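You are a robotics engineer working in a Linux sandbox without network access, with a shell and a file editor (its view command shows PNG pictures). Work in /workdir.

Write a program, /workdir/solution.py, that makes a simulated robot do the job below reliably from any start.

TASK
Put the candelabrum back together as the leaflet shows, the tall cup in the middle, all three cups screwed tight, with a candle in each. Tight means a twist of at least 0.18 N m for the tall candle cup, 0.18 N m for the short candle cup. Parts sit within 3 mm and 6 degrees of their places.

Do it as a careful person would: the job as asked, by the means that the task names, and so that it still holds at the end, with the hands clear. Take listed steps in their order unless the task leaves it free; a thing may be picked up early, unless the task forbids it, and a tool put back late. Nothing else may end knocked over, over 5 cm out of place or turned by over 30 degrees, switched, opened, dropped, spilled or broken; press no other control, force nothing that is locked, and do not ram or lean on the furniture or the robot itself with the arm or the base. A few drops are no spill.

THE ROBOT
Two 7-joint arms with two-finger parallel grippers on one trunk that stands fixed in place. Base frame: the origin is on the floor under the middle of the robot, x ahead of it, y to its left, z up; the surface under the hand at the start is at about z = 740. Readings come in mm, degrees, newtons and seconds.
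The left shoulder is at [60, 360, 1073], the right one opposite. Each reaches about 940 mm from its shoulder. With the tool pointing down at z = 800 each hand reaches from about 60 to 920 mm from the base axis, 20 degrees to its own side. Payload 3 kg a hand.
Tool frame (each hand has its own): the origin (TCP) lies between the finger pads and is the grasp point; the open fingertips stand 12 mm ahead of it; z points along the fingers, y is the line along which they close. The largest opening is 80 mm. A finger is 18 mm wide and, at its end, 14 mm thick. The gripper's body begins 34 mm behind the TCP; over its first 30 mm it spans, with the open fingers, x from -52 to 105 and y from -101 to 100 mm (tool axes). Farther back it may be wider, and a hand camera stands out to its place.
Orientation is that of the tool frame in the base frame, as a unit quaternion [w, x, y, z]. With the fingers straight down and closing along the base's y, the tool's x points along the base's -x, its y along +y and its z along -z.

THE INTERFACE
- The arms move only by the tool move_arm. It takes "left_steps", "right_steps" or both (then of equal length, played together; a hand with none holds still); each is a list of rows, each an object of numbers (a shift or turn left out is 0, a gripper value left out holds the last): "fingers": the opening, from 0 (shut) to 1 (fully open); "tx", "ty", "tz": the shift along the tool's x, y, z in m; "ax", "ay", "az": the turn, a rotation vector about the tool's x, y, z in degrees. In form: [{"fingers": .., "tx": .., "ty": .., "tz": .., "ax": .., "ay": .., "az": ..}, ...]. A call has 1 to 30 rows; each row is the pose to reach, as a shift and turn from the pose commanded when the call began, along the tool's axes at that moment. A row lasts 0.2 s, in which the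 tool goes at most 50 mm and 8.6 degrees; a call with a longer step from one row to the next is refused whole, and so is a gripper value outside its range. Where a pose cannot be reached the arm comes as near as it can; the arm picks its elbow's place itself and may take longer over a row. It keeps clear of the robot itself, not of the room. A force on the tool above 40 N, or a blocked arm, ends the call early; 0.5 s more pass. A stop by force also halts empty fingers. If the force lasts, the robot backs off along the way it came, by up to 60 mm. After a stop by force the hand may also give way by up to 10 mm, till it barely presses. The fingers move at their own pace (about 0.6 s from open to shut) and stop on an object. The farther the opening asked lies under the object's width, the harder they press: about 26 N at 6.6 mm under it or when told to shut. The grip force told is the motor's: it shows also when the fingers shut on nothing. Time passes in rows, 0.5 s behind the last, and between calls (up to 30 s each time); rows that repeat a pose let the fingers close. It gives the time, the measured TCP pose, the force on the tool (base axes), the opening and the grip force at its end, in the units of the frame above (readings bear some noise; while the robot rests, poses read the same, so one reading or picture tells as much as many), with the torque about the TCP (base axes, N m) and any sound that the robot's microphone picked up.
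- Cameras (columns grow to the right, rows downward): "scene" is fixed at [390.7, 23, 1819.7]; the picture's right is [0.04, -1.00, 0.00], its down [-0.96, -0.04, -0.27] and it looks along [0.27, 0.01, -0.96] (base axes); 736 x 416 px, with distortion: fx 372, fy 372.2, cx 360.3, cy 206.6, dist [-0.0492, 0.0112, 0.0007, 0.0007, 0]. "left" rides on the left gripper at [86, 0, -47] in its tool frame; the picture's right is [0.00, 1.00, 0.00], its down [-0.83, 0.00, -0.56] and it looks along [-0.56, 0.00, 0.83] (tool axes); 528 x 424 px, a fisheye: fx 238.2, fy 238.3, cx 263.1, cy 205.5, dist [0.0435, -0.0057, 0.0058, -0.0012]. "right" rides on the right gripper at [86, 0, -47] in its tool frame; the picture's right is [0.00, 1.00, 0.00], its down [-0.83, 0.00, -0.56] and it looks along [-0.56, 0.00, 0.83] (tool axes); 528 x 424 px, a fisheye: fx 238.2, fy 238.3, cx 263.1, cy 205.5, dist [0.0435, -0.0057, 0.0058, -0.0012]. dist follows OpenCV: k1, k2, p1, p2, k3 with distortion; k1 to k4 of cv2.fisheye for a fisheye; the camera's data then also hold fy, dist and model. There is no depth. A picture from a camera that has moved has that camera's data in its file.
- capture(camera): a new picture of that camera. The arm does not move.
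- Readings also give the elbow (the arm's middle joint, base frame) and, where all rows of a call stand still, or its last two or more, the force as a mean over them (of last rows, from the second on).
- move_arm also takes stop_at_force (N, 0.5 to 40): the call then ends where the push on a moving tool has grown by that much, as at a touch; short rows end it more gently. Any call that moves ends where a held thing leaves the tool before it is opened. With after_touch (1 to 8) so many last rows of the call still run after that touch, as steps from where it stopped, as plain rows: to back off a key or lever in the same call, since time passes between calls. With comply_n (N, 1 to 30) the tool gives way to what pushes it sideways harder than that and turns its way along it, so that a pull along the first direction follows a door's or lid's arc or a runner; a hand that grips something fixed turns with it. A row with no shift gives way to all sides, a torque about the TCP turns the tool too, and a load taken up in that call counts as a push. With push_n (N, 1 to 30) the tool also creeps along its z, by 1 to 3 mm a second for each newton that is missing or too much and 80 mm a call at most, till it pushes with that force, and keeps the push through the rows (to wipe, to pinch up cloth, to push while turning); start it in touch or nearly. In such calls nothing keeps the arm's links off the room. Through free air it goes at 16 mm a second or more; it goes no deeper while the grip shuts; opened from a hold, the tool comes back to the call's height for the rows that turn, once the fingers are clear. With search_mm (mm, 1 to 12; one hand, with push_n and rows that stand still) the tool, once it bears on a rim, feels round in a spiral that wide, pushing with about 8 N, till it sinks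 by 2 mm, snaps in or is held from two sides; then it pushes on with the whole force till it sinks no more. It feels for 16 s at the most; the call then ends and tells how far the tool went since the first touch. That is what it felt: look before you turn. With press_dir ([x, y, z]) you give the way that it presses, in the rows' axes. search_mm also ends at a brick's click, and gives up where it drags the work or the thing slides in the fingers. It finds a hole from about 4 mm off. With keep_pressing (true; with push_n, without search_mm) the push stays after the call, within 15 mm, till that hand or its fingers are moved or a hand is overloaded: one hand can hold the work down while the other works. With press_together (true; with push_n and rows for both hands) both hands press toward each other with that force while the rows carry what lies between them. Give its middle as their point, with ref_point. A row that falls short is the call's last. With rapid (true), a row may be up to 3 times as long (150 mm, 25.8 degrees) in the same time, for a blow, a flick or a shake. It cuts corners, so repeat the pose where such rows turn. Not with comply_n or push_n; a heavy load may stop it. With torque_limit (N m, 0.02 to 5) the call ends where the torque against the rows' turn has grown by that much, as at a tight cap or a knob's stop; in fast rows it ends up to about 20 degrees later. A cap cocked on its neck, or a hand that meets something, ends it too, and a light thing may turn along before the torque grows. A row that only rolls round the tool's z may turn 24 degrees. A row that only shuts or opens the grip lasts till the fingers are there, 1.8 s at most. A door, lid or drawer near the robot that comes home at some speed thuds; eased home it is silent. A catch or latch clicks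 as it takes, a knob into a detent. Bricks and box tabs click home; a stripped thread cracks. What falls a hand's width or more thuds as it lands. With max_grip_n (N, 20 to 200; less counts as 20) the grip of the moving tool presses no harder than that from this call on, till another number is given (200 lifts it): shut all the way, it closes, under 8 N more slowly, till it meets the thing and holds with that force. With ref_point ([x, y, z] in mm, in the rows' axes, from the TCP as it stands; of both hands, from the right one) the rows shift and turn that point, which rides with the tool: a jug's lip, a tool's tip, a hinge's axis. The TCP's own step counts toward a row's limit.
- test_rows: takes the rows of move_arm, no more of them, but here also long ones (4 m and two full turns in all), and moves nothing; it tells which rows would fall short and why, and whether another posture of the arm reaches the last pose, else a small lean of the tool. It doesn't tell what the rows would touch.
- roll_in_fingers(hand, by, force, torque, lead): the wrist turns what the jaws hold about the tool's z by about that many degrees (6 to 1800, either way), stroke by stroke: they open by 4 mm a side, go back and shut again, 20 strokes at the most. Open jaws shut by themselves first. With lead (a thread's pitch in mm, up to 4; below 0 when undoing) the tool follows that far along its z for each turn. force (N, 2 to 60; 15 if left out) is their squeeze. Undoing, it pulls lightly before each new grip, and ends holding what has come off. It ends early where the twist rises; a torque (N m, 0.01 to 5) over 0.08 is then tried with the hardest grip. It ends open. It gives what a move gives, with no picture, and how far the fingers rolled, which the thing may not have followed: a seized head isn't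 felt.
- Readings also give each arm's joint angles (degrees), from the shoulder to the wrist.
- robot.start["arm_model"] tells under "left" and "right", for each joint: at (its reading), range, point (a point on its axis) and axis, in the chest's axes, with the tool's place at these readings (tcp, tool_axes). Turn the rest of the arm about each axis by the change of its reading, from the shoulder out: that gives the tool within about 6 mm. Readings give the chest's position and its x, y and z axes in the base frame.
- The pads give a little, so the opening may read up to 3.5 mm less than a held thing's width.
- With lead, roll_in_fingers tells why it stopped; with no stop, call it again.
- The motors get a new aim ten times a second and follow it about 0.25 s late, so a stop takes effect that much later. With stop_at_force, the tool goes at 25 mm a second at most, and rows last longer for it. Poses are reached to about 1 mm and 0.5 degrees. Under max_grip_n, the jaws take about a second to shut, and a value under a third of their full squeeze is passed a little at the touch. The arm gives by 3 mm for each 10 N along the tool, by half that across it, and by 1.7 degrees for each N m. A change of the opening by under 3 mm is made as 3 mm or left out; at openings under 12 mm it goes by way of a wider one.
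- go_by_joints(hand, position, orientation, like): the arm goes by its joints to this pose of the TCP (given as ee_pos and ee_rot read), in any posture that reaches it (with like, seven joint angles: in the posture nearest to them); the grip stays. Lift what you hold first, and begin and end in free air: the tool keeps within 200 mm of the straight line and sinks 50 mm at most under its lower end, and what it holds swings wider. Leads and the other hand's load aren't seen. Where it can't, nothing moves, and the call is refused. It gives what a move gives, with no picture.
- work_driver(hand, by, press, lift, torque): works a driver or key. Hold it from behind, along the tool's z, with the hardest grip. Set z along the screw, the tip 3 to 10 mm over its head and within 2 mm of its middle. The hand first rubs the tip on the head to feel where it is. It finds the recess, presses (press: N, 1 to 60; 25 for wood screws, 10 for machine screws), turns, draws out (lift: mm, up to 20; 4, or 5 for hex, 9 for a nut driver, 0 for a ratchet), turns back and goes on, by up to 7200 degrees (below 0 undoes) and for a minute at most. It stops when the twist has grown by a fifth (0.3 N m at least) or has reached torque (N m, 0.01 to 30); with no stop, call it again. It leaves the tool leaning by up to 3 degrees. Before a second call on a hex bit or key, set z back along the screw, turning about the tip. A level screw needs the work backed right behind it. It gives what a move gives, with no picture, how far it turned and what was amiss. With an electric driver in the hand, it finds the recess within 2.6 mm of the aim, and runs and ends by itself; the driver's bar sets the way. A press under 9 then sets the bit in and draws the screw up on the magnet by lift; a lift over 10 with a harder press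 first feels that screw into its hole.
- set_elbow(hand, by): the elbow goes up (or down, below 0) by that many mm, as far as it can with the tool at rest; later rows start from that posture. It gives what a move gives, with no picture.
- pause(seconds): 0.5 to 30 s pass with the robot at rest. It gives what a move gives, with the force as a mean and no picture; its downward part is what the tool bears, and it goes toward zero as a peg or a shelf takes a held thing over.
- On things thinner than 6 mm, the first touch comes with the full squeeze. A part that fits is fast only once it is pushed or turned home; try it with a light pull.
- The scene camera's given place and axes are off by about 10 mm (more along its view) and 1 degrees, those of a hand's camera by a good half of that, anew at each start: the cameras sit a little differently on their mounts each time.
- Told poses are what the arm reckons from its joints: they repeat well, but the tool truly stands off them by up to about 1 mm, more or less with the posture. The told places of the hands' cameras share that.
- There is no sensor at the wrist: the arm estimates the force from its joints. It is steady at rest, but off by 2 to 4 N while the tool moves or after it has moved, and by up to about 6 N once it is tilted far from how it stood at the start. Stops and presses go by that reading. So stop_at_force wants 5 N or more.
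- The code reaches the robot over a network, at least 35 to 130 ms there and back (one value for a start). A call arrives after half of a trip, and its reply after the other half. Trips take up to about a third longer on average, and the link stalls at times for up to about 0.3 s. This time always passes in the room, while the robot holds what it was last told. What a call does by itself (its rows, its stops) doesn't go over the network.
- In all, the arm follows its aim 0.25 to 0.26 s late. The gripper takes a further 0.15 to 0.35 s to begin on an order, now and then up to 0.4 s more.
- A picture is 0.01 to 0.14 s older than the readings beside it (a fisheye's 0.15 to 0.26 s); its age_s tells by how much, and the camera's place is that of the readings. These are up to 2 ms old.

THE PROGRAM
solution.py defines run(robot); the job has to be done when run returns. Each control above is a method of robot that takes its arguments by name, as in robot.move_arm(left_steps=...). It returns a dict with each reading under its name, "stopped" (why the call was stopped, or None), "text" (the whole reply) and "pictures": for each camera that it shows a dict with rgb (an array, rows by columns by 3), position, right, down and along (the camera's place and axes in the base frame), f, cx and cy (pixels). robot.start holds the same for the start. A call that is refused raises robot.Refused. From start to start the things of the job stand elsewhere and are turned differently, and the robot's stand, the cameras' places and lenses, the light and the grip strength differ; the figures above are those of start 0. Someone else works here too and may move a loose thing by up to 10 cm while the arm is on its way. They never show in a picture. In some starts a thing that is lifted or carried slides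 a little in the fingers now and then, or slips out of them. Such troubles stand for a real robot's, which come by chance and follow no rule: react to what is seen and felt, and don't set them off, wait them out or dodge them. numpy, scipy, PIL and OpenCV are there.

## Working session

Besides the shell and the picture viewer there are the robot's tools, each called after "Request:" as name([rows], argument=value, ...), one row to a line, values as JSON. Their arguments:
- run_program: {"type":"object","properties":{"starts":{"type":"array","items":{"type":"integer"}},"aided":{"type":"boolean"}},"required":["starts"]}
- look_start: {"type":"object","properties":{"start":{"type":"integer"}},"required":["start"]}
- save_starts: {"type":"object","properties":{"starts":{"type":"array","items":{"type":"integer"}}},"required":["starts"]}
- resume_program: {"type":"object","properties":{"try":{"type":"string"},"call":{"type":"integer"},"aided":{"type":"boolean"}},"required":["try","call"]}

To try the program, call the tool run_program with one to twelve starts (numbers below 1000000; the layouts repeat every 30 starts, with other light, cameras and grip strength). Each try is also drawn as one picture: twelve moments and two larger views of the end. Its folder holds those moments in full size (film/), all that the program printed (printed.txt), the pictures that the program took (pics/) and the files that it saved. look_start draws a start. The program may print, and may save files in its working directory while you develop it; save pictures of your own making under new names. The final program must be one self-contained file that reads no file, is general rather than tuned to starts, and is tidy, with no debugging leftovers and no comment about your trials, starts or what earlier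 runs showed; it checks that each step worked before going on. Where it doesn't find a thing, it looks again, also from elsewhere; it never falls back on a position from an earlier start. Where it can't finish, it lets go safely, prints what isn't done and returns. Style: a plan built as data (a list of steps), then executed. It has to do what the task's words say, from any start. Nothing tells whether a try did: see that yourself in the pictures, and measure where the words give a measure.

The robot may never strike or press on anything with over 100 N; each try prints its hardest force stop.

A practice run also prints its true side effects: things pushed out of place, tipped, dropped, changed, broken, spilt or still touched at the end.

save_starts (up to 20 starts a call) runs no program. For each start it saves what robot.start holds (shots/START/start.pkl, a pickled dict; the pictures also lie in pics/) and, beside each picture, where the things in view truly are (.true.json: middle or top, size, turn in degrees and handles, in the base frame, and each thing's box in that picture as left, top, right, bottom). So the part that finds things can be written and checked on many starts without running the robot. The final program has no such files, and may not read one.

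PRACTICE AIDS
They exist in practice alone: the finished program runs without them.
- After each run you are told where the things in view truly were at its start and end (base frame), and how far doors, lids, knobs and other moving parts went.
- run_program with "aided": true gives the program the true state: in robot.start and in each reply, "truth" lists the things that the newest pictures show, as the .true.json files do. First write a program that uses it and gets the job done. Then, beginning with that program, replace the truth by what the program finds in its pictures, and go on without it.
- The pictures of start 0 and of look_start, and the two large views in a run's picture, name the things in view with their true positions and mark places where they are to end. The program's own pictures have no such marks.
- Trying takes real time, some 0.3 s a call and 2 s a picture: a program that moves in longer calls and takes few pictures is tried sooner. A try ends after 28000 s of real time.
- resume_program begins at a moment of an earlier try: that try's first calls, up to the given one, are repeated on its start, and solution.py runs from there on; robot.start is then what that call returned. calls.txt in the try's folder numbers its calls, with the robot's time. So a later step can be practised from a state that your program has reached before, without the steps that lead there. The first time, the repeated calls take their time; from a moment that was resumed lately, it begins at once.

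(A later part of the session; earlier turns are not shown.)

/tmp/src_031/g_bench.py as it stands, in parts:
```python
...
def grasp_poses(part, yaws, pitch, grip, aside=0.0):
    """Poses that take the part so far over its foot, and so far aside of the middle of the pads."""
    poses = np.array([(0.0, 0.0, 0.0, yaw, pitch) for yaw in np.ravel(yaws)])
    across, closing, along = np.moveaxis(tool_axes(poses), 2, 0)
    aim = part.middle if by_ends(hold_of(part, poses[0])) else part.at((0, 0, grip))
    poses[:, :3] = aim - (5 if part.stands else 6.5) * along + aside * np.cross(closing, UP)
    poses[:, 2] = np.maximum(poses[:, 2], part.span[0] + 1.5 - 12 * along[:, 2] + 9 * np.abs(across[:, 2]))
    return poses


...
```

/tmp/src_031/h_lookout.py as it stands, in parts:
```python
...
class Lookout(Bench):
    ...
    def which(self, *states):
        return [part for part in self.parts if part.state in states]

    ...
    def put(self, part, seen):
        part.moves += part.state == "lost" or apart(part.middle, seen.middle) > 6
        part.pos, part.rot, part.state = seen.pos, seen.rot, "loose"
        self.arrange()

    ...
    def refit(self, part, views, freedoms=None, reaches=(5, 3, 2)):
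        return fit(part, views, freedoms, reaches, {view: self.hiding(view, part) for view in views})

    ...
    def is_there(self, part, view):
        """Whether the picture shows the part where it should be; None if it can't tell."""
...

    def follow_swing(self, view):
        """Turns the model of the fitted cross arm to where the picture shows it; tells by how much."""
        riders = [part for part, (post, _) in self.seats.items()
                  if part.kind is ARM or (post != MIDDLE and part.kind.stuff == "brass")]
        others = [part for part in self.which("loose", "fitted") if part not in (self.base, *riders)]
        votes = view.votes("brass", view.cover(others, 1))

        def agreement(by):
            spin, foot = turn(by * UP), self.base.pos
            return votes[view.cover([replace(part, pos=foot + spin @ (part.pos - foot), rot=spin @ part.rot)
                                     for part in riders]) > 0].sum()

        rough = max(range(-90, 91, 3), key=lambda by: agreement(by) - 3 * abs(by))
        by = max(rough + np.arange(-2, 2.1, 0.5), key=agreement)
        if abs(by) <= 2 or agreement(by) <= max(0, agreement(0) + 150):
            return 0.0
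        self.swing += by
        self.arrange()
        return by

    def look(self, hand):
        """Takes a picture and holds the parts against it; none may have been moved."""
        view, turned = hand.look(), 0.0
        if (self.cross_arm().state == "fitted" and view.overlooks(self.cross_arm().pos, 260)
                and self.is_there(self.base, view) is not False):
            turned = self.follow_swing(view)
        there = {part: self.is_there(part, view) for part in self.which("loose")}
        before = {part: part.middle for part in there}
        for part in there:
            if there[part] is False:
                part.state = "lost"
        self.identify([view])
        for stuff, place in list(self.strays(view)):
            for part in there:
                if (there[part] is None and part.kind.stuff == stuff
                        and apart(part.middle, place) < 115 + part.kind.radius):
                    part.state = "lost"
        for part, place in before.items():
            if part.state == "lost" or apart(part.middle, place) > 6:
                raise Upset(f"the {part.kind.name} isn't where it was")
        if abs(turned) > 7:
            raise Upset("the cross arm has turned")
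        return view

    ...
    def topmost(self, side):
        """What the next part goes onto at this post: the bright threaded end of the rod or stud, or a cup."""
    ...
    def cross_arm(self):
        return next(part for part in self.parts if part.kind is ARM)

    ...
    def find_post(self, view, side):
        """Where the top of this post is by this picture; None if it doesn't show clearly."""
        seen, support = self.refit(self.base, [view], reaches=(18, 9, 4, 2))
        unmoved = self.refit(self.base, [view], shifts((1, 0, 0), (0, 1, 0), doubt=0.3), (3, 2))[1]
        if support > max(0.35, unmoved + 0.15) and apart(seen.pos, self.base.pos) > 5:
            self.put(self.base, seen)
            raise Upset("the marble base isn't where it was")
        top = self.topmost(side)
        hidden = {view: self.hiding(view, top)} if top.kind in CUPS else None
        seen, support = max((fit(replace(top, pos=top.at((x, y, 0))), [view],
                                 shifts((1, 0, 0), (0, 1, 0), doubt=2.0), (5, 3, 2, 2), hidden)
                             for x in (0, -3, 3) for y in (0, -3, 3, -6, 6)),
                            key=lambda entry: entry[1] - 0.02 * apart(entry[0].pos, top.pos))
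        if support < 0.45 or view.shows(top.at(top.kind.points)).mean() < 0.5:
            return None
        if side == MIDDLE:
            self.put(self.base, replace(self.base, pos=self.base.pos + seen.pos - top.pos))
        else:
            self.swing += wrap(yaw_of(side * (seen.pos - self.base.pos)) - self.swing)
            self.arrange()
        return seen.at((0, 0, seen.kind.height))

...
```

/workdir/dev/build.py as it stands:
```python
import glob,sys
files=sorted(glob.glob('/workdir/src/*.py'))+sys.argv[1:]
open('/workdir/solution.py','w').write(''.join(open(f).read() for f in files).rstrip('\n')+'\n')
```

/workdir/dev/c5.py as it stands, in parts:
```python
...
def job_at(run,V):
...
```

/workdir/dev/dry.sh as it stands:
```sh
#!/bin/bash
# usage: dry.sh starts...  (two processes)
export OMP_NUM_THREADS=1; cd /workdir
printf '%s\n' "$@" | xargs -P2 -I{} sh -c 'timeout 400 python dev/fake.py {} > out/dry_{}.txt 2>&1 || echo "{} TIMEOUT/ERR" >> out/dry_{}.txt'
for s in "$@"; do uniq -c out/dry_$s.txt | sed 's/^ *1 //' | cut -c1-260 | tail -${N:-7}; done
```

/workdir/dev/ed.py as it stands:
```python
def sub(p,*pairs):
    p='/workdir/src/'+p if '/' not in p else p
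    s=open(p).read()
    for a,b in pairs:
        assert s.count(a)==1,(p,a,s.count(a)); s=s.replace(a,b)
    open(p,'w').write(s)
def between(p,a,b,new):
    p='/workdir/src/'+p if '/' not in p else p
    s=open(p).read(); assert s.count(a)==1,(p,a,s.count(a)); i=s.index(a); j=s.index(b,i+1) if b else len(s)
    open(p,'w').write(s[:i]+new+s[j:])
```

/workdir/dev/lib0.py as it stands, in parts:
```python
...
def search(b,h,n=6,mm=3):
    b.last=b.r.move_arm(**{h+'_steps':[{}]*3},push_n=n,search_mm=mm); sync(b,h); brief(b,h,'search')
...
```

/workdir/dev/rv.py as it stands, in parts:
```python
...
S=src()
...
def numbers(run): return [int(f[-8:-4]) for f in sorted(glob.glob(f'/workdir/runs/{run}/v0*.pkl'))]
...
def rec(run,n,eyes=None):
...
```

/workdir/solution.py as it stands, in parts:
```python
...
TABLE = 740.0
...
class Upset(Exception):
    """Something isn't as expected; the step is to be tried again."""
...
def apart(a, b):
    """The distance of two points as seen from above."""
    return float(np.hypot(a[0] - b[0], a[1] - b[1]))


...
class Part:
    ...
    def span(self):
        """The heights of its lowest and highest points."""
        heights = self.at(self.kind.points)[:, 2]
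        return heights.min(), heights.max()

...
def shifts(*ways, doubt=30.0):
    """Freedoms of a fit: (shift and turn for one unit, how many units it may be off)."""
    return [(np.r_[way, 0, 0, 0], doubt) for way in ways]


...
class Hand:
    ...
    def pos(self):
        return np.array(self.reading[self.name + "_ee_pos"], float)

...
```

View /workdir/out/a.png

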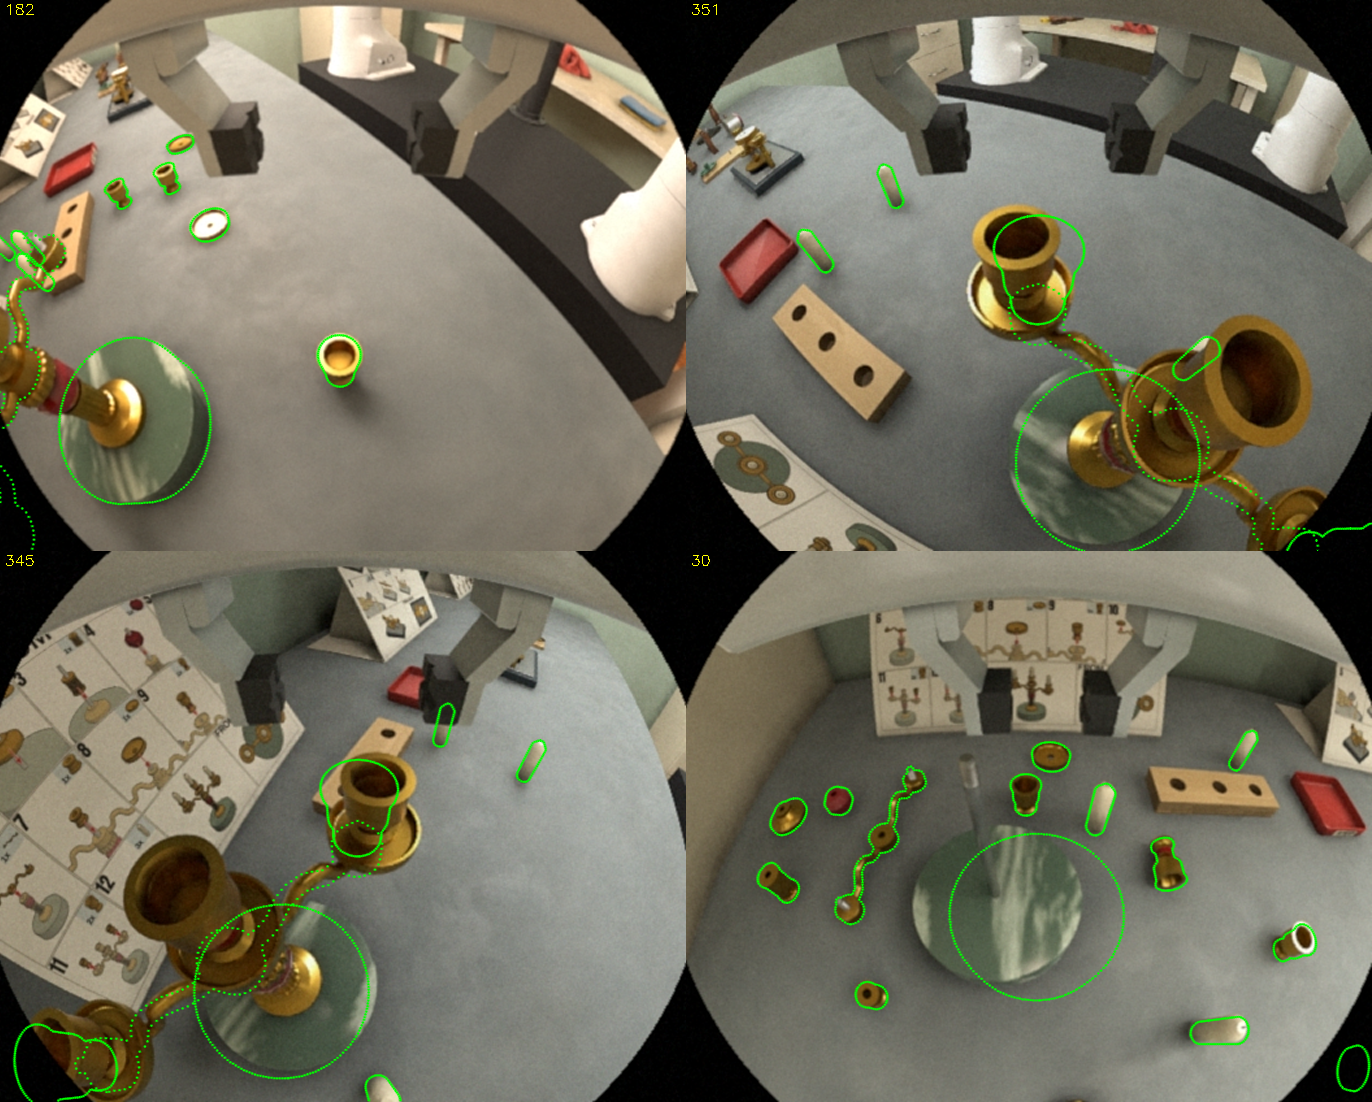

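```bash
cd /workdir && cat > /tmp/e4.py <<'EOF'
from ed import *
sub('h_lookout.py',
("""    def follow_swing(self, view):
""","""    def follow_base(self, view):
        \"\"\"Shifts the model of the base to where the picture shows it; tells whether it had to.\"\"\"
        seen, support = self.refit(self.base, [view], reaches=(18, 9, 4, 2))
        unmoved = self.refit(self.base, [view], shifts((1, 0, 0), (0, 1, 0), doubt=0.3), (3, 2))[1]
        moved = support > max(0.35, unmoved + 0.15) and apart(seen.pos, self.base.pos) > 5
        if moved:
            self.put(self.base, seen)
        return moved

    def follow_swing(self, view):
"""),
("""        if abs(turned) > 7:
            raise Upset("the cross arm has turned")
""",""))
between('h_lookout.py','        view, turned = hand.look(), 0.0\n','        there = {part: self.is_there','''        view = hand.look()
        over_base = apart(hand.pos, self.base.pos) < 150 and hand.pos[2] > TABLE + 190
        if over_base and self.is_there(self.base, view) is not False:
            if self.follow_base(view):
                raise Upset("the marble base has shifted")
            if self.cross_arm().state == "fitted" and abs(self.follow_swing(view)) > 7:
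                raise Upset("the cross arm has turned")
''')
between('h_lookout.py','''        """Where the top of this post is by this picture; None''','        top = self.topmost(side)\n        hidden','''        """Where the top of this post is by this picture; None if it doesn't show clearly."""
''')
sub('g_bench.py',("part.span[0] + 1.5 - 12","part.span[0] + 2.2 - 12"))
EOF
/tmp/py /tmp/e4.py && python dev/build.py && awk 'length>110' solution.py; sed -n '/def look(self, hand)/,/def examine/p;/def find_post/,/def check_hold/p' src/h_lookout.py
cat > dev/lk.py <<'EOF'
# replays look() on every recorded view; lists the upsets
from c5 import *
for d in sorted(sum((glob.glob(f'/workdir/runs/{a}') for a in sys.argv[1:]),[])):
    run=d.split('/')[-1]; out=[]; log=open(d+'/log.txt').read()
    for n in numbers(run)[12:]:
        V=rec(run,n); J,h=job_at(run,V)
        if J.which('lost'): continue
        h.reading[V.hand+'_ee_pos']=V.tool_pos; b=J.base.pos.copy(); sw=J.swing
        try: J.look(h)
        except S.Upset as e:
            if not re.search(rf'\[{n} t=\d+\]   !! \w+ Upset {e}',log): out.append(f'{n}:{e}{(J.base.pos-b)[:2].round()}{J.swing-sw:.0f}')
    print(run[-3:],*out,flush=True)
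EOF
(OMP_NUM_THREADS=1 /tmp/py dev/lk.py '031*' > out/lk1.txt 2>&1 & OMP_NUM_THREADS=1 /tmp/py dev/lk.py '030*' > out/lk2.txt 2>&1; wait); cat out/lk1.txt out/lk2.txt
```

```text
    def look(self, hand):
        """Takes a picture and holds the parts against it; none may have been moved."""
        view = hand.look()
        over_base = apart(hand.pos, self.base.pos) < 150 and hand.pos[2] > TABLE + 190
        if over_base and self.is_there(self.base, view) is not False:
            if self.follow_base(view):
                raise Upset("the marble base has shifted")
            if self.cross_arm().state == "fitted" and abs(self.follow_swing(view)) > 7:
                raise Upset("the cross arm has turned")
        there = {part: self.is_there(part, view) for part in self.which("loose")}
        before = {part: part.middle for part in there}
        for part in there:
            if there[part] is False:
                part.state = "lost"
        self.identify([view])
        for stuff, place in list(self.strays(view)):
            for part in there:
                if (there[part] is None and part.kind.stuff == stuff
                        and apart(part.middle, place) < 115 + part.kind.radius):
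                    part.state = "lost"
        for part, place in before.items():
            if part.state == "lost" or apart(part.middle, place) > 6:
                raise Upset(f"the {part.kind.name} isn't where it was")
        return view

    def examine(self, part, view):
    def find_post(self, view, side):
        """Where the top of this post is by this picture; None if it doesn't show clearly."""
        top = self.topmost(side)
        hidden = {view: self.hiding(view, top)} if top.kind in CUPS else None
        seen, support = max((fit(replace(top, pos=top.at((x, y, 0))), [view],
                                 shifts((1, 0, 0), (0, 1, 0), doubt=2.0), (5, 3, 2, 2), hidden)
                             for x in (0, -3, 3) for y in (0, -3, 3, -6, 6)),
                            key=lambda entry: entry[1] - 0.02 * apart(entry[0].pos, top.pos))
        if support < 0.45 or view.shows(top.at(top.kind.points)).mean() < 0.5:
            return None
        if side == MIDDLE:
            self.put(self.base, replace(self.base, pos=self.base.pos + seen.pos - top.pos))
        else:
            self.swing += wrap(yaw_of(side * (seen.pos - self.base.pos)) - self.swing)
            self.arrange()
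        return seen.at((0, 0, seen.kind.height))

    def check_hold(self, hand, view):
184
185
188 33:the marble base has shifted[ 9. 28.]0 35:the marble base has shifted[ 9. 29.]0
189
193
195
196 345:the marble base has shifted[-3. -9.]0 347:the marble base has shifted[-2. -9.]0 351:the marble base has shifted[-3. -9.]0 358:the marble base has shifted[-4. -9.]0 365:the marble base has shifted[-3. -9.]0 372:the marble base has shifted[ -4. -10.]0
200
201 411:the marble base has shifted[1. 6.]0 446:the marble base has shifted[1. 6.]0
204
206
207 103:the drip pan isn't where it was[0. 0.]0
151
158
162
163 476:the marble base has shifted[ 4. -7.]0
165 394:the marble base has shifted[-0.  6.]0 403:the marble base has shifted[-1.  5.]0
167
169
170 269:the marble base has shifted[2. 7.]0
172
174 426:the marble base has shifted[-5.  3.]0 447:the marble base has shifted[-5.  3.]0
178
179
```

```bash
cd /workdir && python dev/build.py && wc -l solution.py && N=3 timeout 500 bash dev/dry.sh 1 3 2>&1 | tail -30
```

```text
2108 solution.py
1 ok t=783 calls=288 pics=72 resets=10 cpu=49 worst=(12, 1, [668.0, 264.0, 754.0, -0.0, 0.0]) swing=-99
     L:bell L:flut L:ruby L:bead L:cros L:spoo L:drip L:tall/24 v L:tall L:drip L:drip L:shor L:shor L:cand/12 L:cand R:cand/24
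3 ok t=831 calls=314 pics=75 resets=17 cpu=52 worst=(6, 2, [720.0, 389.0, 756.0, -120.0, 12.0]) swing=-100
     L:marb ->[-30.   0.] L:bell L:flut/12 L:ruby L:bead/-24 L:cros L:spoo L:drip/12 L:tall/24 v L:tall L:drip L:drip L:shor L:shor/12 L:cand/12 L:cand/12 R:cand/24
```

```bash
cd /workdir && sed -n 1,520p solution.py
```

```text
"""Puts the candelabrum together as its leaflet shows.

The hand cameras survey the table, calibrate themselves on what they see and find each part by
fitting its outline. A list of steps is then worked off; every grasp and path is tested against
a model of the arm and the room, and every step is checked by sight or touch.
Lengths are in mm, angles in degrees, forces in N.
"""
from contextlib import suppress
from dataclasses import dataclass, field, replace
from itertools import islice

import cv2
import numpy as np
from scipy import ndimage
from scipy.optimize import least_squares
from scipy.spatial import cKDTree
from scipy.spatial.transform import Rotation

TABLE = 740.0
UP = np.array([0.0, 0.0, 1.0])
HANDS = ("left", "right")


class Upset(Exception):
    """Something isn't as expected; the step is to be tried again."""


class NoWay(Upset):
    """The hand has no free way to where it should go."""


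class Stuck(Upset):
    """There seems to be no way to go on, with the things as they are thought to lie."""


class Dropped(Upset):
    """A part has slipped out of the fingers."""

    def __init__(self, part):
        super().__init__(f"the {part.kind.name} slipped out of the fingers")
        self.part = part


class Failed(Exception):
    """A step that can't be finished."""


# ---------------------------------------------------------------- geometry

def turn(vector):
    """The rotation matrix of a rotation vector in degrees."""
    return Rotation.from_rotvec(vector, degrees=True).as_matrix()


def turn_of(matrix):
    return Rotation.from_matrix(matrix).as_rotvec(degrees=True)


def matrix_of(quaternion):
    return Rotation.from_quat(np.roll(quaternion, -1)).as_matrix()


def heading(yaw):
    return np.array([np.cos(np.radians(yaw)), np.sin(np.radians(yaw)), 0.0])


def yaw_of(vector):
    return float(np.degrees(np.arctan2(vector[1], vector[0])))


def wrap(angle):
    return (angle + 180.0) % 360.0 - 180.0


def apart(a, b):
    """The distance of two points as seen from above."""
    return float(np.hypot(a[0] - b[0], a[1] - b[1]))


def ramp(value, low, high):
    return np.clip((value - low) / (high - low), 0.0, 1.0)


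def disc(radius):
    return cv2.getStructuringElement(cv2.MORPH_ELLIPSE, (2 * radius + 1, 2 * radius + 1))


def opened(mask, radius):
    return cv2.morphologyEx(mask.astype(np.uint8), cv2.MORPH_OPEN, disc(radius)) > 0


# ---------------------------------------------------------------- the parts

def ring(radius, centre, axis=UP, count=40):
    across = np.cross(axis, [0.0, 1.0, 0.0])
    across /= np.linalg.norm(across)
    angles = np.linspace(0, 2 * np.pi, count, endpoint=False)[:, None]
    return np.asarray(centre) + radius * (np.cos(angles) * across
                                          + np.sin(angles) * np.cross(axis, across))


def lathe(profile, x=0.0):
    """Convex slices of a turned shape with this (radius, height) profile."""
    rings = [ring(r, (x, 0.0, z)) for r, z in profile]
    return [np.vstack(pair) for pair in zip(rings, rings[1:])]


def tube(radius, path):
    """Convex slices of a bent tube along these (x, z) points."""
    points = np.array([(x, 0.0, z) for x, z in path])
    ways = np.gradient(points, axis=0)
    rings = [ring(radius, p, w / np.linalg.norm(w), 12) for p, w in zip(points, ways)]
    return [np.vstack(pair) for pair in zip(rings, rings[1:])]


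@dataclass(eq=False)
class Kind:
    """A part's shape. Its frame has the origin in the middle of its foot and z along its axis."""
    name: str
    stuff: str                  # what it looks like: brass, ruby, wax, marble or steel
    profile: tuple              # (radius, height) from the foot up
    hole: tuple = None          # (radius, height) of the opening that shows from above
    grip: float = 0.0           # how far over its foot the pads take it
    width: float = 0.0          # what the fingers then close on
    tilts: tuple = (0,)         # of its axis in the poses in which it can rest, the likeliest first
    other_grips: tuple = ()     # where else the pads can take it when it lies
    extra: list = field(default_factory=list)

    def __post_init__(self):
        self.slices = lathe(self.profile) + self.extra
        self.points = np.vstack(self.slices)
        self.radius = max(r for r, _ in self.profile)
        self.height = self.profile[-1][1]
        self.tipping = np.degrees(np.arctan2(self.profile[0][0], 0.55 * self.height))


MIDDLE, ONE_SIDE, OTHER_SIDE = 0, 1, -1     # the posts: the rod and the cross arm's two studs
STUD_OUT = 85.0
BRANCH = ((14, 6.3), (22, 6.3), (28, 9.1), (35, 18), (42, 21), (49, 20.1), (56, 13.1), (62, 6.3),
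          (67, 5.4), (74, 5.4))

BASE = Kind("marble base", "marble", ((70, 0), (70, 35)),
            grip=146.0, width=8.0)          # on the rod, below its thread
ROD = Kind("rod", "steel", ((3.9, 35), (3.9, 107), (3.9, 179)))
STUD = Kind("stud", "steel", ((3.6, 12), (3.6, 27)))
BELL = Kind("bell foot", "brass",
            ((27.7, 0), (27.7, 7.2), (20.7, 11.2), (10.9, 15.8), (11.5, 17.3), (11.5, 20)),
            hole=(4.1, 20), grip=8.5, width=54.6)
STEM = Kind("fluted stem", "brass",
            ((13.7, 0), (13.7, 3.9), (12.2, 6.5), (12.2, 33.5), (13.7, 36.1), (13.7, 40)),
            hole=(4.1, 40), grip=31.0, width=26.2, tilts=(0, 90))
BALL = Kind("ruby glass ball", "ruby", ((10.7, 0), (17.4, 9.3), (17.4, 18.7), (10.7, 28)),
            hole=(4.1, 28), grip=12.0, width=34.9, tilts=(0, 54, 90))
COLLAR = Kind("beaded collar", "brass", ((17.2, 0), (17.6, 8.1), (13.4, 10)),
              hole=(4.1, 9.2), grip=8.5, width=34.7)
ARM = Kind("cross arm", "brass", ((15, 0), (15, 12)), hole=(4.2, 12), grip=8.5, width=29.8,
           extra=[piece for side in (1, -1) for piece in
                  lathe(((13.1, 0), (13.1, 12)), side * STUD_OUT) + lathe(STUD.profile, side * STUD_OUT)
                  + tube(4.0, [(side * x, z) for x, z in BRANCH])])
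SPOOL = Kind("spool neck", "brass",
             ((10.7, 0), (10.7, 2.6), (8.6, 5.5), (8.6, 12.5), (10.7, 15.4), (10.7, 18)),
             hole=(4.0, 18), grip=11.0, width=19.7, tilts=(0, 90))
PAN = Kind("drip pan", "brass", ((23, 0), (24.3, 8.8)), hole=(4.2, 2.9), grip=8.5, width=47.2)
TALL_CUP = Kind("tall candle cup", "brass",
                ((12, 0), (12, 2.9), (8.8, 5.6), (8.8, 20.3), (13.9, 26.4), (13.9, 43.7), (15.5, 44),
                 (15.5, 45)), hole=(11.5, 45), grip=37.0, width=29.7, tilts=(84.5, 0))
SHORT_CUP = Kind("short candle cup", "brass",
                 ((11.8, 0), (11.8, 3.1), (8.6, 5.7), (8.6, 11.3), (13.7, 16.8), (13.7, 34.6),
                  (15.7, 34.9), (15.7, 36)), hole=(11.6, 36), grip=32.0, width=29.1, tilts=(0, 83))
CANDLE = Kind("candle", "wax", ((8.1, 0), (9.8, 3.7), (9.8, 58), (3.8, 66)),
              grip=49.0, width=19.4, tilts=(0, 90), other_grips=(15.0, 32.0))

FINISHED = Kind("room for the finished candelabrum", "brass", ((110, 0), (110, 235)))

CUPS = (TALL_CUP, SHORT_CUP)
INVENTORY = {BASE: 1, BELL: 1, STEM: 1, BALL: 1, COLLAR: 1, ARM: 1, SPOOL: 1,
             PAN: 3, TALL_CUP: 1, SHORT_CUP: 2, CANDLE: 3}


@dataclass(eq=False)
class Part:
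    kind: Kind
    pos: np.ndarray
    rot: np.ndarray = field(default_factory=lambda: np.eye(3))
    state: str = "loose"        # loose, lost, held or fitted
    moves: int = 0              # how often it has come to rest anew
    tumbled: bool = False       # whether it may lie, or sit in the fingers, otherwise than it did

    def at(self, points):
        """Points of the part's own frame in the base frame."""
        return self.pos + np.asarray(points, float) @ self.rot.T

    @property
    def middle(self):
        return self.at((0, 0, self.kind.height / 2))

    @property
    def tilt(self):
        return np.degrees(np.arccos(self.rot[2, 2].clip(-1, 1)))

    @property
    def stands(self):
        return self.tilt < 25

    @property
    def as_usual(self):
        return abs(self.tilt - self.kind.tilts[0]) < 10

    @property
    def tilts(self):
        """The tilts in which it may be resting."""
        return self.kind.tilts if self.tumbled else [min(self.kind.tilts, key=lambda t: abs(t - self.tilt))]

    @property
    def span(self):
        """The heights of its lowest and highest points."""
        heights = self.at(self.kind.points)[:, 2]
        return heights.min(), heights.max()

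    def riding(self, pos, rot):
        """A copy of a part that is placed in the tool frame, for the tool at this place."""
        return replace(self, pos=pos + rot @ self.pos, rot=rot @ self.rot)


def resting(kind, middle, yaw=0.0, tilt=0.0, floor=TABLE):
    """A part that rests on a level floor, its top tilted toward yaw."""
    rot = turn(yaw * UP) @ turn((0, tilt, 0))
    pos = np.array([middle[0], middle[1], 0.0]) - rot[:, 2] * kind.height / 2
    pos[2] = floor - (kind.points @ rot[2]).min()
    return Part(kind, pos, rot)


def settled(part):
    """How the part comes to rest when it's let go on the table."""
    if part.tilt < 45:
        return resting(part.kind, part.pos, yaw_of(part.rot[:, 0]))
    return resting(part.kind, part.middle, yaw_of(part.rot[:, 2]), max(part.kind.tilts))


# ---------------------------------------------------------------- pictures

def finger_boxes(opening):
    """Both fingers as boxes (low corner, high corner) in the tool frame."""
    boxes = []
    for side in (1, -1):
        for half, inner, outer, back, front in ((9, 0, 14, -8, 12), (10, 4, 21, -20, -8),
                                                (11, 8, 27, -34, -20)):
            low, high = sorted((side * (opening / 2 + inner), side * (opening / 2 + outer)))
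            boxes.append(((-half, low, back), (half, high, front)))
    return boxes


PALM_BOX = ((-24, -102, -92), (24, 102, -34))
MOUNT = np.array([86.0, 0.0, -47.0])        # where a camera is meant to sit in the tool frame


class Eye:
    """A hand camera's own errors: of its place on the mount and of its colours."""

    def __init__(self):
        self.fix = np.zeros(6)      # shift and turn, in the camera's axes
        self.tint = None            # the table's colour as this camera shows it
        self.white = None           # its reading of red where the lamp glares on brass
        self.sightings = []         # (view, mark, height, pixel), to calibrate on

    def learn_colours(self, views):
        self.tint = np.median([view.table_tint() for view in views], 0)
        reds = np.ravel([cv2.GaussianBlur(view.rgb[..., 0], (0, 0), 1.0) for view in views])
        self.white = max(180.0, np.partition(reds, -20)[-20])


class View:
    """One picture of a hand camera."""

    def __init__(self, eye, picture, tool_pos, tool_rot, opening, load=None):
        self.eye, self.lens, self.load = eye, picture, load
        self.rgb = np.asarray(picture["rgb"], np.float32)
        self.told_pos = tool_pos + tool_rot @ MOUNT
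        self.told_axes = np.array([picture[k] for k in ("right", "down", "along")], float).T
        self.tool_pos, self.tool_rot, self.opening = tool_pos, tool_rot, opening
        self.maps = {}

    def pose(self, fix=None):
        fix = self.eye.fix if fix is None else fix
        return self.told_pos + self.told_axes @ fix[:3], self.told_axes @ turn(fix[3:])

    def bend(self, angle):
        k, square = self.lens["dist"], angle * angle
        return angle * (1 + square * (k[0] + square * (k[1] + square * (k[2] + square * k[3]))))

    def project(self, points, fix=None):
        origin, axes = self.pose(fix)
        local = (np.asarray(points) - origin) @ axes
        off = np.hypot(local[..., 0], local[..., 1]) + 1e-9
        scale = self.bend(np.minimum(np.arctan2(off, local[..., 2]), 1.5)) / off
        return np.stack([self.lens["cx"] + self.lens["f"] * scale * local[..., 0],
                         self.lens["cy"] + self.lens["fy"] * scale * local[..., 1]], -1)

    def rays(self, pixels):
        x = (pixels[..., 0] - self.lens["cx"]) / self.lens["f"]
        y = (pixels[..., 1] - self.lens["cy"]) / self.lens["fy"]
        off = np.hypot(x, y) + 1e-9
        angle = off
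        for _ in range(5):
            angle = angle * off / self.bend(angle)
        local = np.stack([x / off * np.sin(angle), y / off * np.sin(angle), np.cos(angle)], -1)
        return local @ self.pose()[1].T

    def on_level(self, pixel, z):
        origin, ray = self.pose()[0], self.rays(np.asarray(pixel, float))
        return origin + ray * (z - origin[2]) / min(ray[2], -1e-3)

    def scale(self, point):
        """Pixels to the mm at this point."""
        return self.lens["f"] / np.linalg.norm(point - self.pose()[0])

    def usable(self):
        """Where the picture shows the room, and not the gripper, its load or the lens's rim."""
        if "usable" not in self.maps:
            rows, columns = self.rgb.shape[:2]
            pixels = np.dstack(np.meshgrid(np.arange(0.5, columns, 2), np.arange(0.5, rows, 2)))
            rays = self.rays(pixels)
            free = rays @ self.pose()[1][:, 2] > np.cos(1.03)
            origin = (self.pose()[0] - self.tool_pos) @ self.tool_rot
            inverse = 1.0 / (rays @ self.tool_rot + 1e-9)
            for low, high in finger_boxes(self.opening) + [PALM_BOX]:
                a, b = (np.array(low) - origin) * inverse, (np.array(high) - origin) * inverse
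                free &= np.minimum(a, b).max(-1).clip(0) > np.maximum(a, b).min(-1)
            free = cv2.erode(free.astype(np.uint8), disc(2), borderValue=0)
            free = cv2.resize(free, (columns, rows), interpolation=cv2.INTER_NEAREST)
            self.maps["usable"] = free & (1 - self.cover([self.load], 6)) if self.load else free
        return self.maps["usable"]

    def shows(self, points):
        return sample(self.usable(), self.project(points)) > 0

    def overlooks(self, point, within=310.0):
        """Whether the camera looks down on this point steeply enough to judge what is there."""
        origin = self.pose()[0]
        return apart(origin, point) < min(within, 1.7 * (origin[2] - point[2]))

    def table_pixels(self, far=860):
        grid = np.mgrid[380:far:10, -300:520:10, TABLE:TABLE + 1].reshape(3, -1).T
        return self.project(grid[self.shows(grid)])

    def table_tint(self):
        logs = np.log(sample(self.rgb, self.table_pixels()) + 4)
        return np.median(logs - logs.mean(1, keepdims=True), 0)

    def tones(self):
        """Yellowness, greenness and brightness as log ratios; the table's hue is zero."""
        if "tones" not in self.maps:
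            red, green, blue = cv2.split(np.log(cv2.GaussianBlur(self.rgb, (0, 0), 0.7) + 4)
                                         - self.eye.tint.astype(np.float32))
            self.maps["tones"] = red - blue, green - (red + blue) / 2, (red + green + blue) / 3
        return self.maps["tones"]

    def warmth(self):
        """Yellowness with the part taken out that comes from shade; the table's is zero."""
        if "warmth" not in self.maps:
            yellow, green, bright = self.tones()
            warm = yellow + 0.14 * bright
            tones = sample(cv2.merge([yellow, green, warm]), self.table_pixels(far=1000))
            bare = tones[(np.abs(tones[:, :2]) < (0.15, 0.05)).all(1), 2]
            self.maps["warmth"] = warm - np.median(bare if len(bare) else warm)
        return self.maps["warmth"]

    def likeness(self, stuff):
        """A map that drops by about 1 where a thing of this stuff ends."""
        if stuff not in self.maps:
            yellow, green, bright = self.tones()
            if stuff == "brass":
                like = ramp(yellow, 0.35, 0.8) * ramp(green + 0.15 * yellow, -0.12, 0.02)
                # Where the lamp glares on it, brass is white, with pale and dark seams.
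                glare = ramp(self.rgb[..., 0] / self.eye.white, 0.8, 0.91)
                pale = np.maximum(glare, ramp(self.warmth(), 0.11, 0.32))
                pale = cv2.morphologyEx(pale, cv2.MORPH_CLOSE, disc(2))
                like = np.maximum(like, np.minimum(pale, cv2.dilate(glare, disc(7))))
            elif stuff == "ruby":
                like = ramp(-green, 0.08, 0.3)
            elif stuff == "wax":
                like = ramp(self.warmth(), 0.02, 0.2) - ramp(self.warmth(), 0.33, 0.48) + bright / 2
            elif stuff == "marble":
                like = green.clip(-0.05, 0.2) / 0.1 + yellow.clip(-0.1, 0.2) / 0.3
            else:
                like = -bright / 0.5 - yellow
            self.maps[stuff] = like.astype(np.float32)
        return self.maps[stuff]

    def colours(self):
        """Linear colours with the hue stressed, in which edges are pinned down."""
        if "colours" not in self.maps:
            red, green, blue = cv2.split(cv2.GaussianBlur(self.rgb, (0, 0), 0.6)
                                         * np.exp(-self.eye.tint).astype(np.float32))
            self.maps["colours"] = cv2.merge([red - blue, 1.5 * (green - (red + blue) / 2),
                                              (red + green + blue) / 6])
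        return self.maps["colours"]

    def specks(self, stuff):
        """A mask of the pixels that look like this stuff."""
        if (stuff, "specks") not in self.maps:
            yellow, green, _ = self.tones()
            if stuff == "wax":
                mask = opened(np.abs(self.warmth() - 0.25) < 0.14, 1)
            elif stuff == "marble":
                mask = opened((cv2.GaussianBlur(green, (0, 0), 2.0) > 0.045) & (yellow < 0.3), 2)
                mask = cv2.morphologyEx(mask.astype(np.uint8), cv2.MORPH_CLOSE, disc(7)) > 0
            else:
                mask = self.likeness(stuff) > 0.5
            self.maps[stuff, "specks"] = mask
        return self.maps[stuff, "specks"]

    def patches(self, stuff):
        """A mask of what may be a part of this stuff. Wax is told from paper by being narrow."""
        if (stuff, "patches") not in self.maps:
            mask = self.specks(stuff)
            if stuff == "wax":
                width = min(32, int(16 * self.scale(self.on_level((self.lens["cx"], 120), TABLE + 50))) + 3)
                mask = opened(mask & ~opened(ndimage.binary_fill_holes(mask), width), 2)
            self.maps[stuff, "patches"] = ndimage.binary_fill_holes(mask).astype(np.uint8)
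        return self.maps[stuff, "patches"] * self.usable()

    def votes(self, stuff, hidden):
        """A map with 1 where this stuff shows, -1 where something else does and 0 where it can't be told."""
        return np.where(self.specks(stuff), 1, -1) * self.usable() * (hidden == 0)

    def cover(self, parts, grow=0):
        """A mask of where these parts show."""
        mask = np.zeros(self.rgb.shape[:2], np.uint8)
        for part in parts:
            draw(mask, [self.project(part.at(piece)) for piece in part.kind.slices])
        return cv2.dilate(mask, disc(grow)) if grow else mask


def sample(image, pixels):
    """The image at these pixels; zero outside it."""
    flat = np.ascontiguousarray(pixels, np.float32).reshape(-1, 2)
    if not len(flat):
        return np.zeros(pixels.shape[:-1] + image.shape[2:], image.dtype)
    padded = np.resize(flat, (-(-len(flat) // 256), 256, 2))
    values = cv2.remap(image, padded, None, cv2.INTER_LINEAR).reshape(-1, *image.shape[2:])
    return values[:len(flat)].reshape(pixels.shape[:-1] + image.shape[2:])


def draw(mask, pieces):
    for pixels in pieces:
        cv2.fillConvexPoly(mask, cv2.convexHull(np.round(pixels * 16).astype(np.int32)), 1, shift=4)


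# ---------------------------------------------------------------- fitting outlines

def outline(view, part):
    """Points on the part that bound it in this view, with their outward normals in the picture."""
    points = part.at(part.kind.points)
    pixels = view.project(points)
    corner = pixels.min(0) - 3
    size = pixels.max(0) + 3 - corner
    zoom = float(np.clip(400 / size.max(), 2, 8))
    mask = np.zeros(np.ceil(size[::-1] * zoom).astype(int), np.uint8)
    cuts = np.cumsum([len(piece) for piece in part.kind.slices])[:-1]
    draw(mask, np.split((pixels - corner) * zoom, cuts))
    line = max(cv2.findContours(mask, cv2.RETR_EXTERNAL, cv2.CHAIN_APPROX_NONE)[0], key=len)
    line = ndimage.gaussian_filter1d(line[:, 0] / zoom + corner, 0.5 * zoom, axis=0, mode="wrap")
    way = np.roll(line, -int(zoom), 0) - np.roll(line, int(zoom), 0)
    every = max(int(1.5 * zoom), len(line) // 160)
    line, way = line[::every], way[::every]
    normals = way[:, ::-1] * (-1, 1) / (np.linalg.norm(way, axis=1, keepdims=True) + 1e-9)
    origin = view.pose()[0]
    nearest = np.linalg.norm(line[:, None] - pixels[None, ::2], axis=2).argmin(1) * 2
    depth = np.linalg.norm(points[nearest] - origin, axis=1, keepdims=True)
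    return origin + view.rays(line) * depth, normals


def hole_outline(view, part):
    radius, height = part.kind.hole
    points = part.at(ring(radius, (0, 0, height)))
    pixels = view.project(points)
    way = np.roll(pixels, -1, 0) - np.roll(pixels, 1, 0)
    normals = way[:, ::-1] * (-1, 1) / (np.linalg.norm(way, axis=1, keepdims=True) + 1e-9)
    return points, normals * np.sign(((pixels - pixels.mean(0)) * normals).sum())


def find_edges(view, stuff, pixels, normals, reach):
    """How far out along each normal the stuff's edge lies, and how clear it is (0 to 1)."""
    steps = np.arange(-reach - 1.5, reach + 1.6, 0.5)
    spots = pixels[:, None] + normals[:, None] * steps[:, None]
    colours = sample(view.colours(), spots)
    sharp = np.linalg.norm(colours[:, 4:-2] - colours[:, 2:-4], axis=2)
    if stuff == "steel":
        clear = ramp(np.linalg.norm(colours[:, 6:] - colours[:, :-6], axis=2), 2, 12)
    else:
        like = sample(view.likeness(stuff), spots)
        clear = ramp(like[:, :-6] - like[:, 6:], 0.1, 0.7)
    steps = steps[3:-3]
    merit = clear * sharp
    best = (merit * np.exp(-0.7 * (steps / reach) ** 2)).argmax(1)
    near = np.abs(steps - steps[best, None]) < 1.1
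    weights = near * merit ** 2 + 1e-9
    return (weights * steps).sum(1) / weights.sum(1), clear[np.arange(len(best)), best]


def measure(view, part, reach, hidden=None):
    """Outline points, normals, edge offsets and clearness for what this view shows of the part."""
    lines = [(part.kind.stuff, *outline(view, part))]
    if part.kind.hole and (part.state != "fitted" or part.kind in CUPS):
        toward = view.pose()[0] - part.middle
        facing = part.rot[:, 2] @ toward / np.linalg.norm(toward)
        if facing * part.kind.hole[0] * view.scale(part.middle) > 3.0:
            lines.append(("hole", *hole_outline(view, part)))
    found = []
    for stuff, points, normals in lines:
        pixels = view.project(points)
        keep = sample(view.usable(), pixels) > 0
        if hidden is not None and stuff != "hole":
            keep &= sample(hidden, pixels + normals) == 0
        found.append((points[keep], normals[keep],
                      *find_edges(view, stuff, pixels[keep], normals[keep], reach)))
    return [np.concatenate(column) for column in zip(*found)]
```

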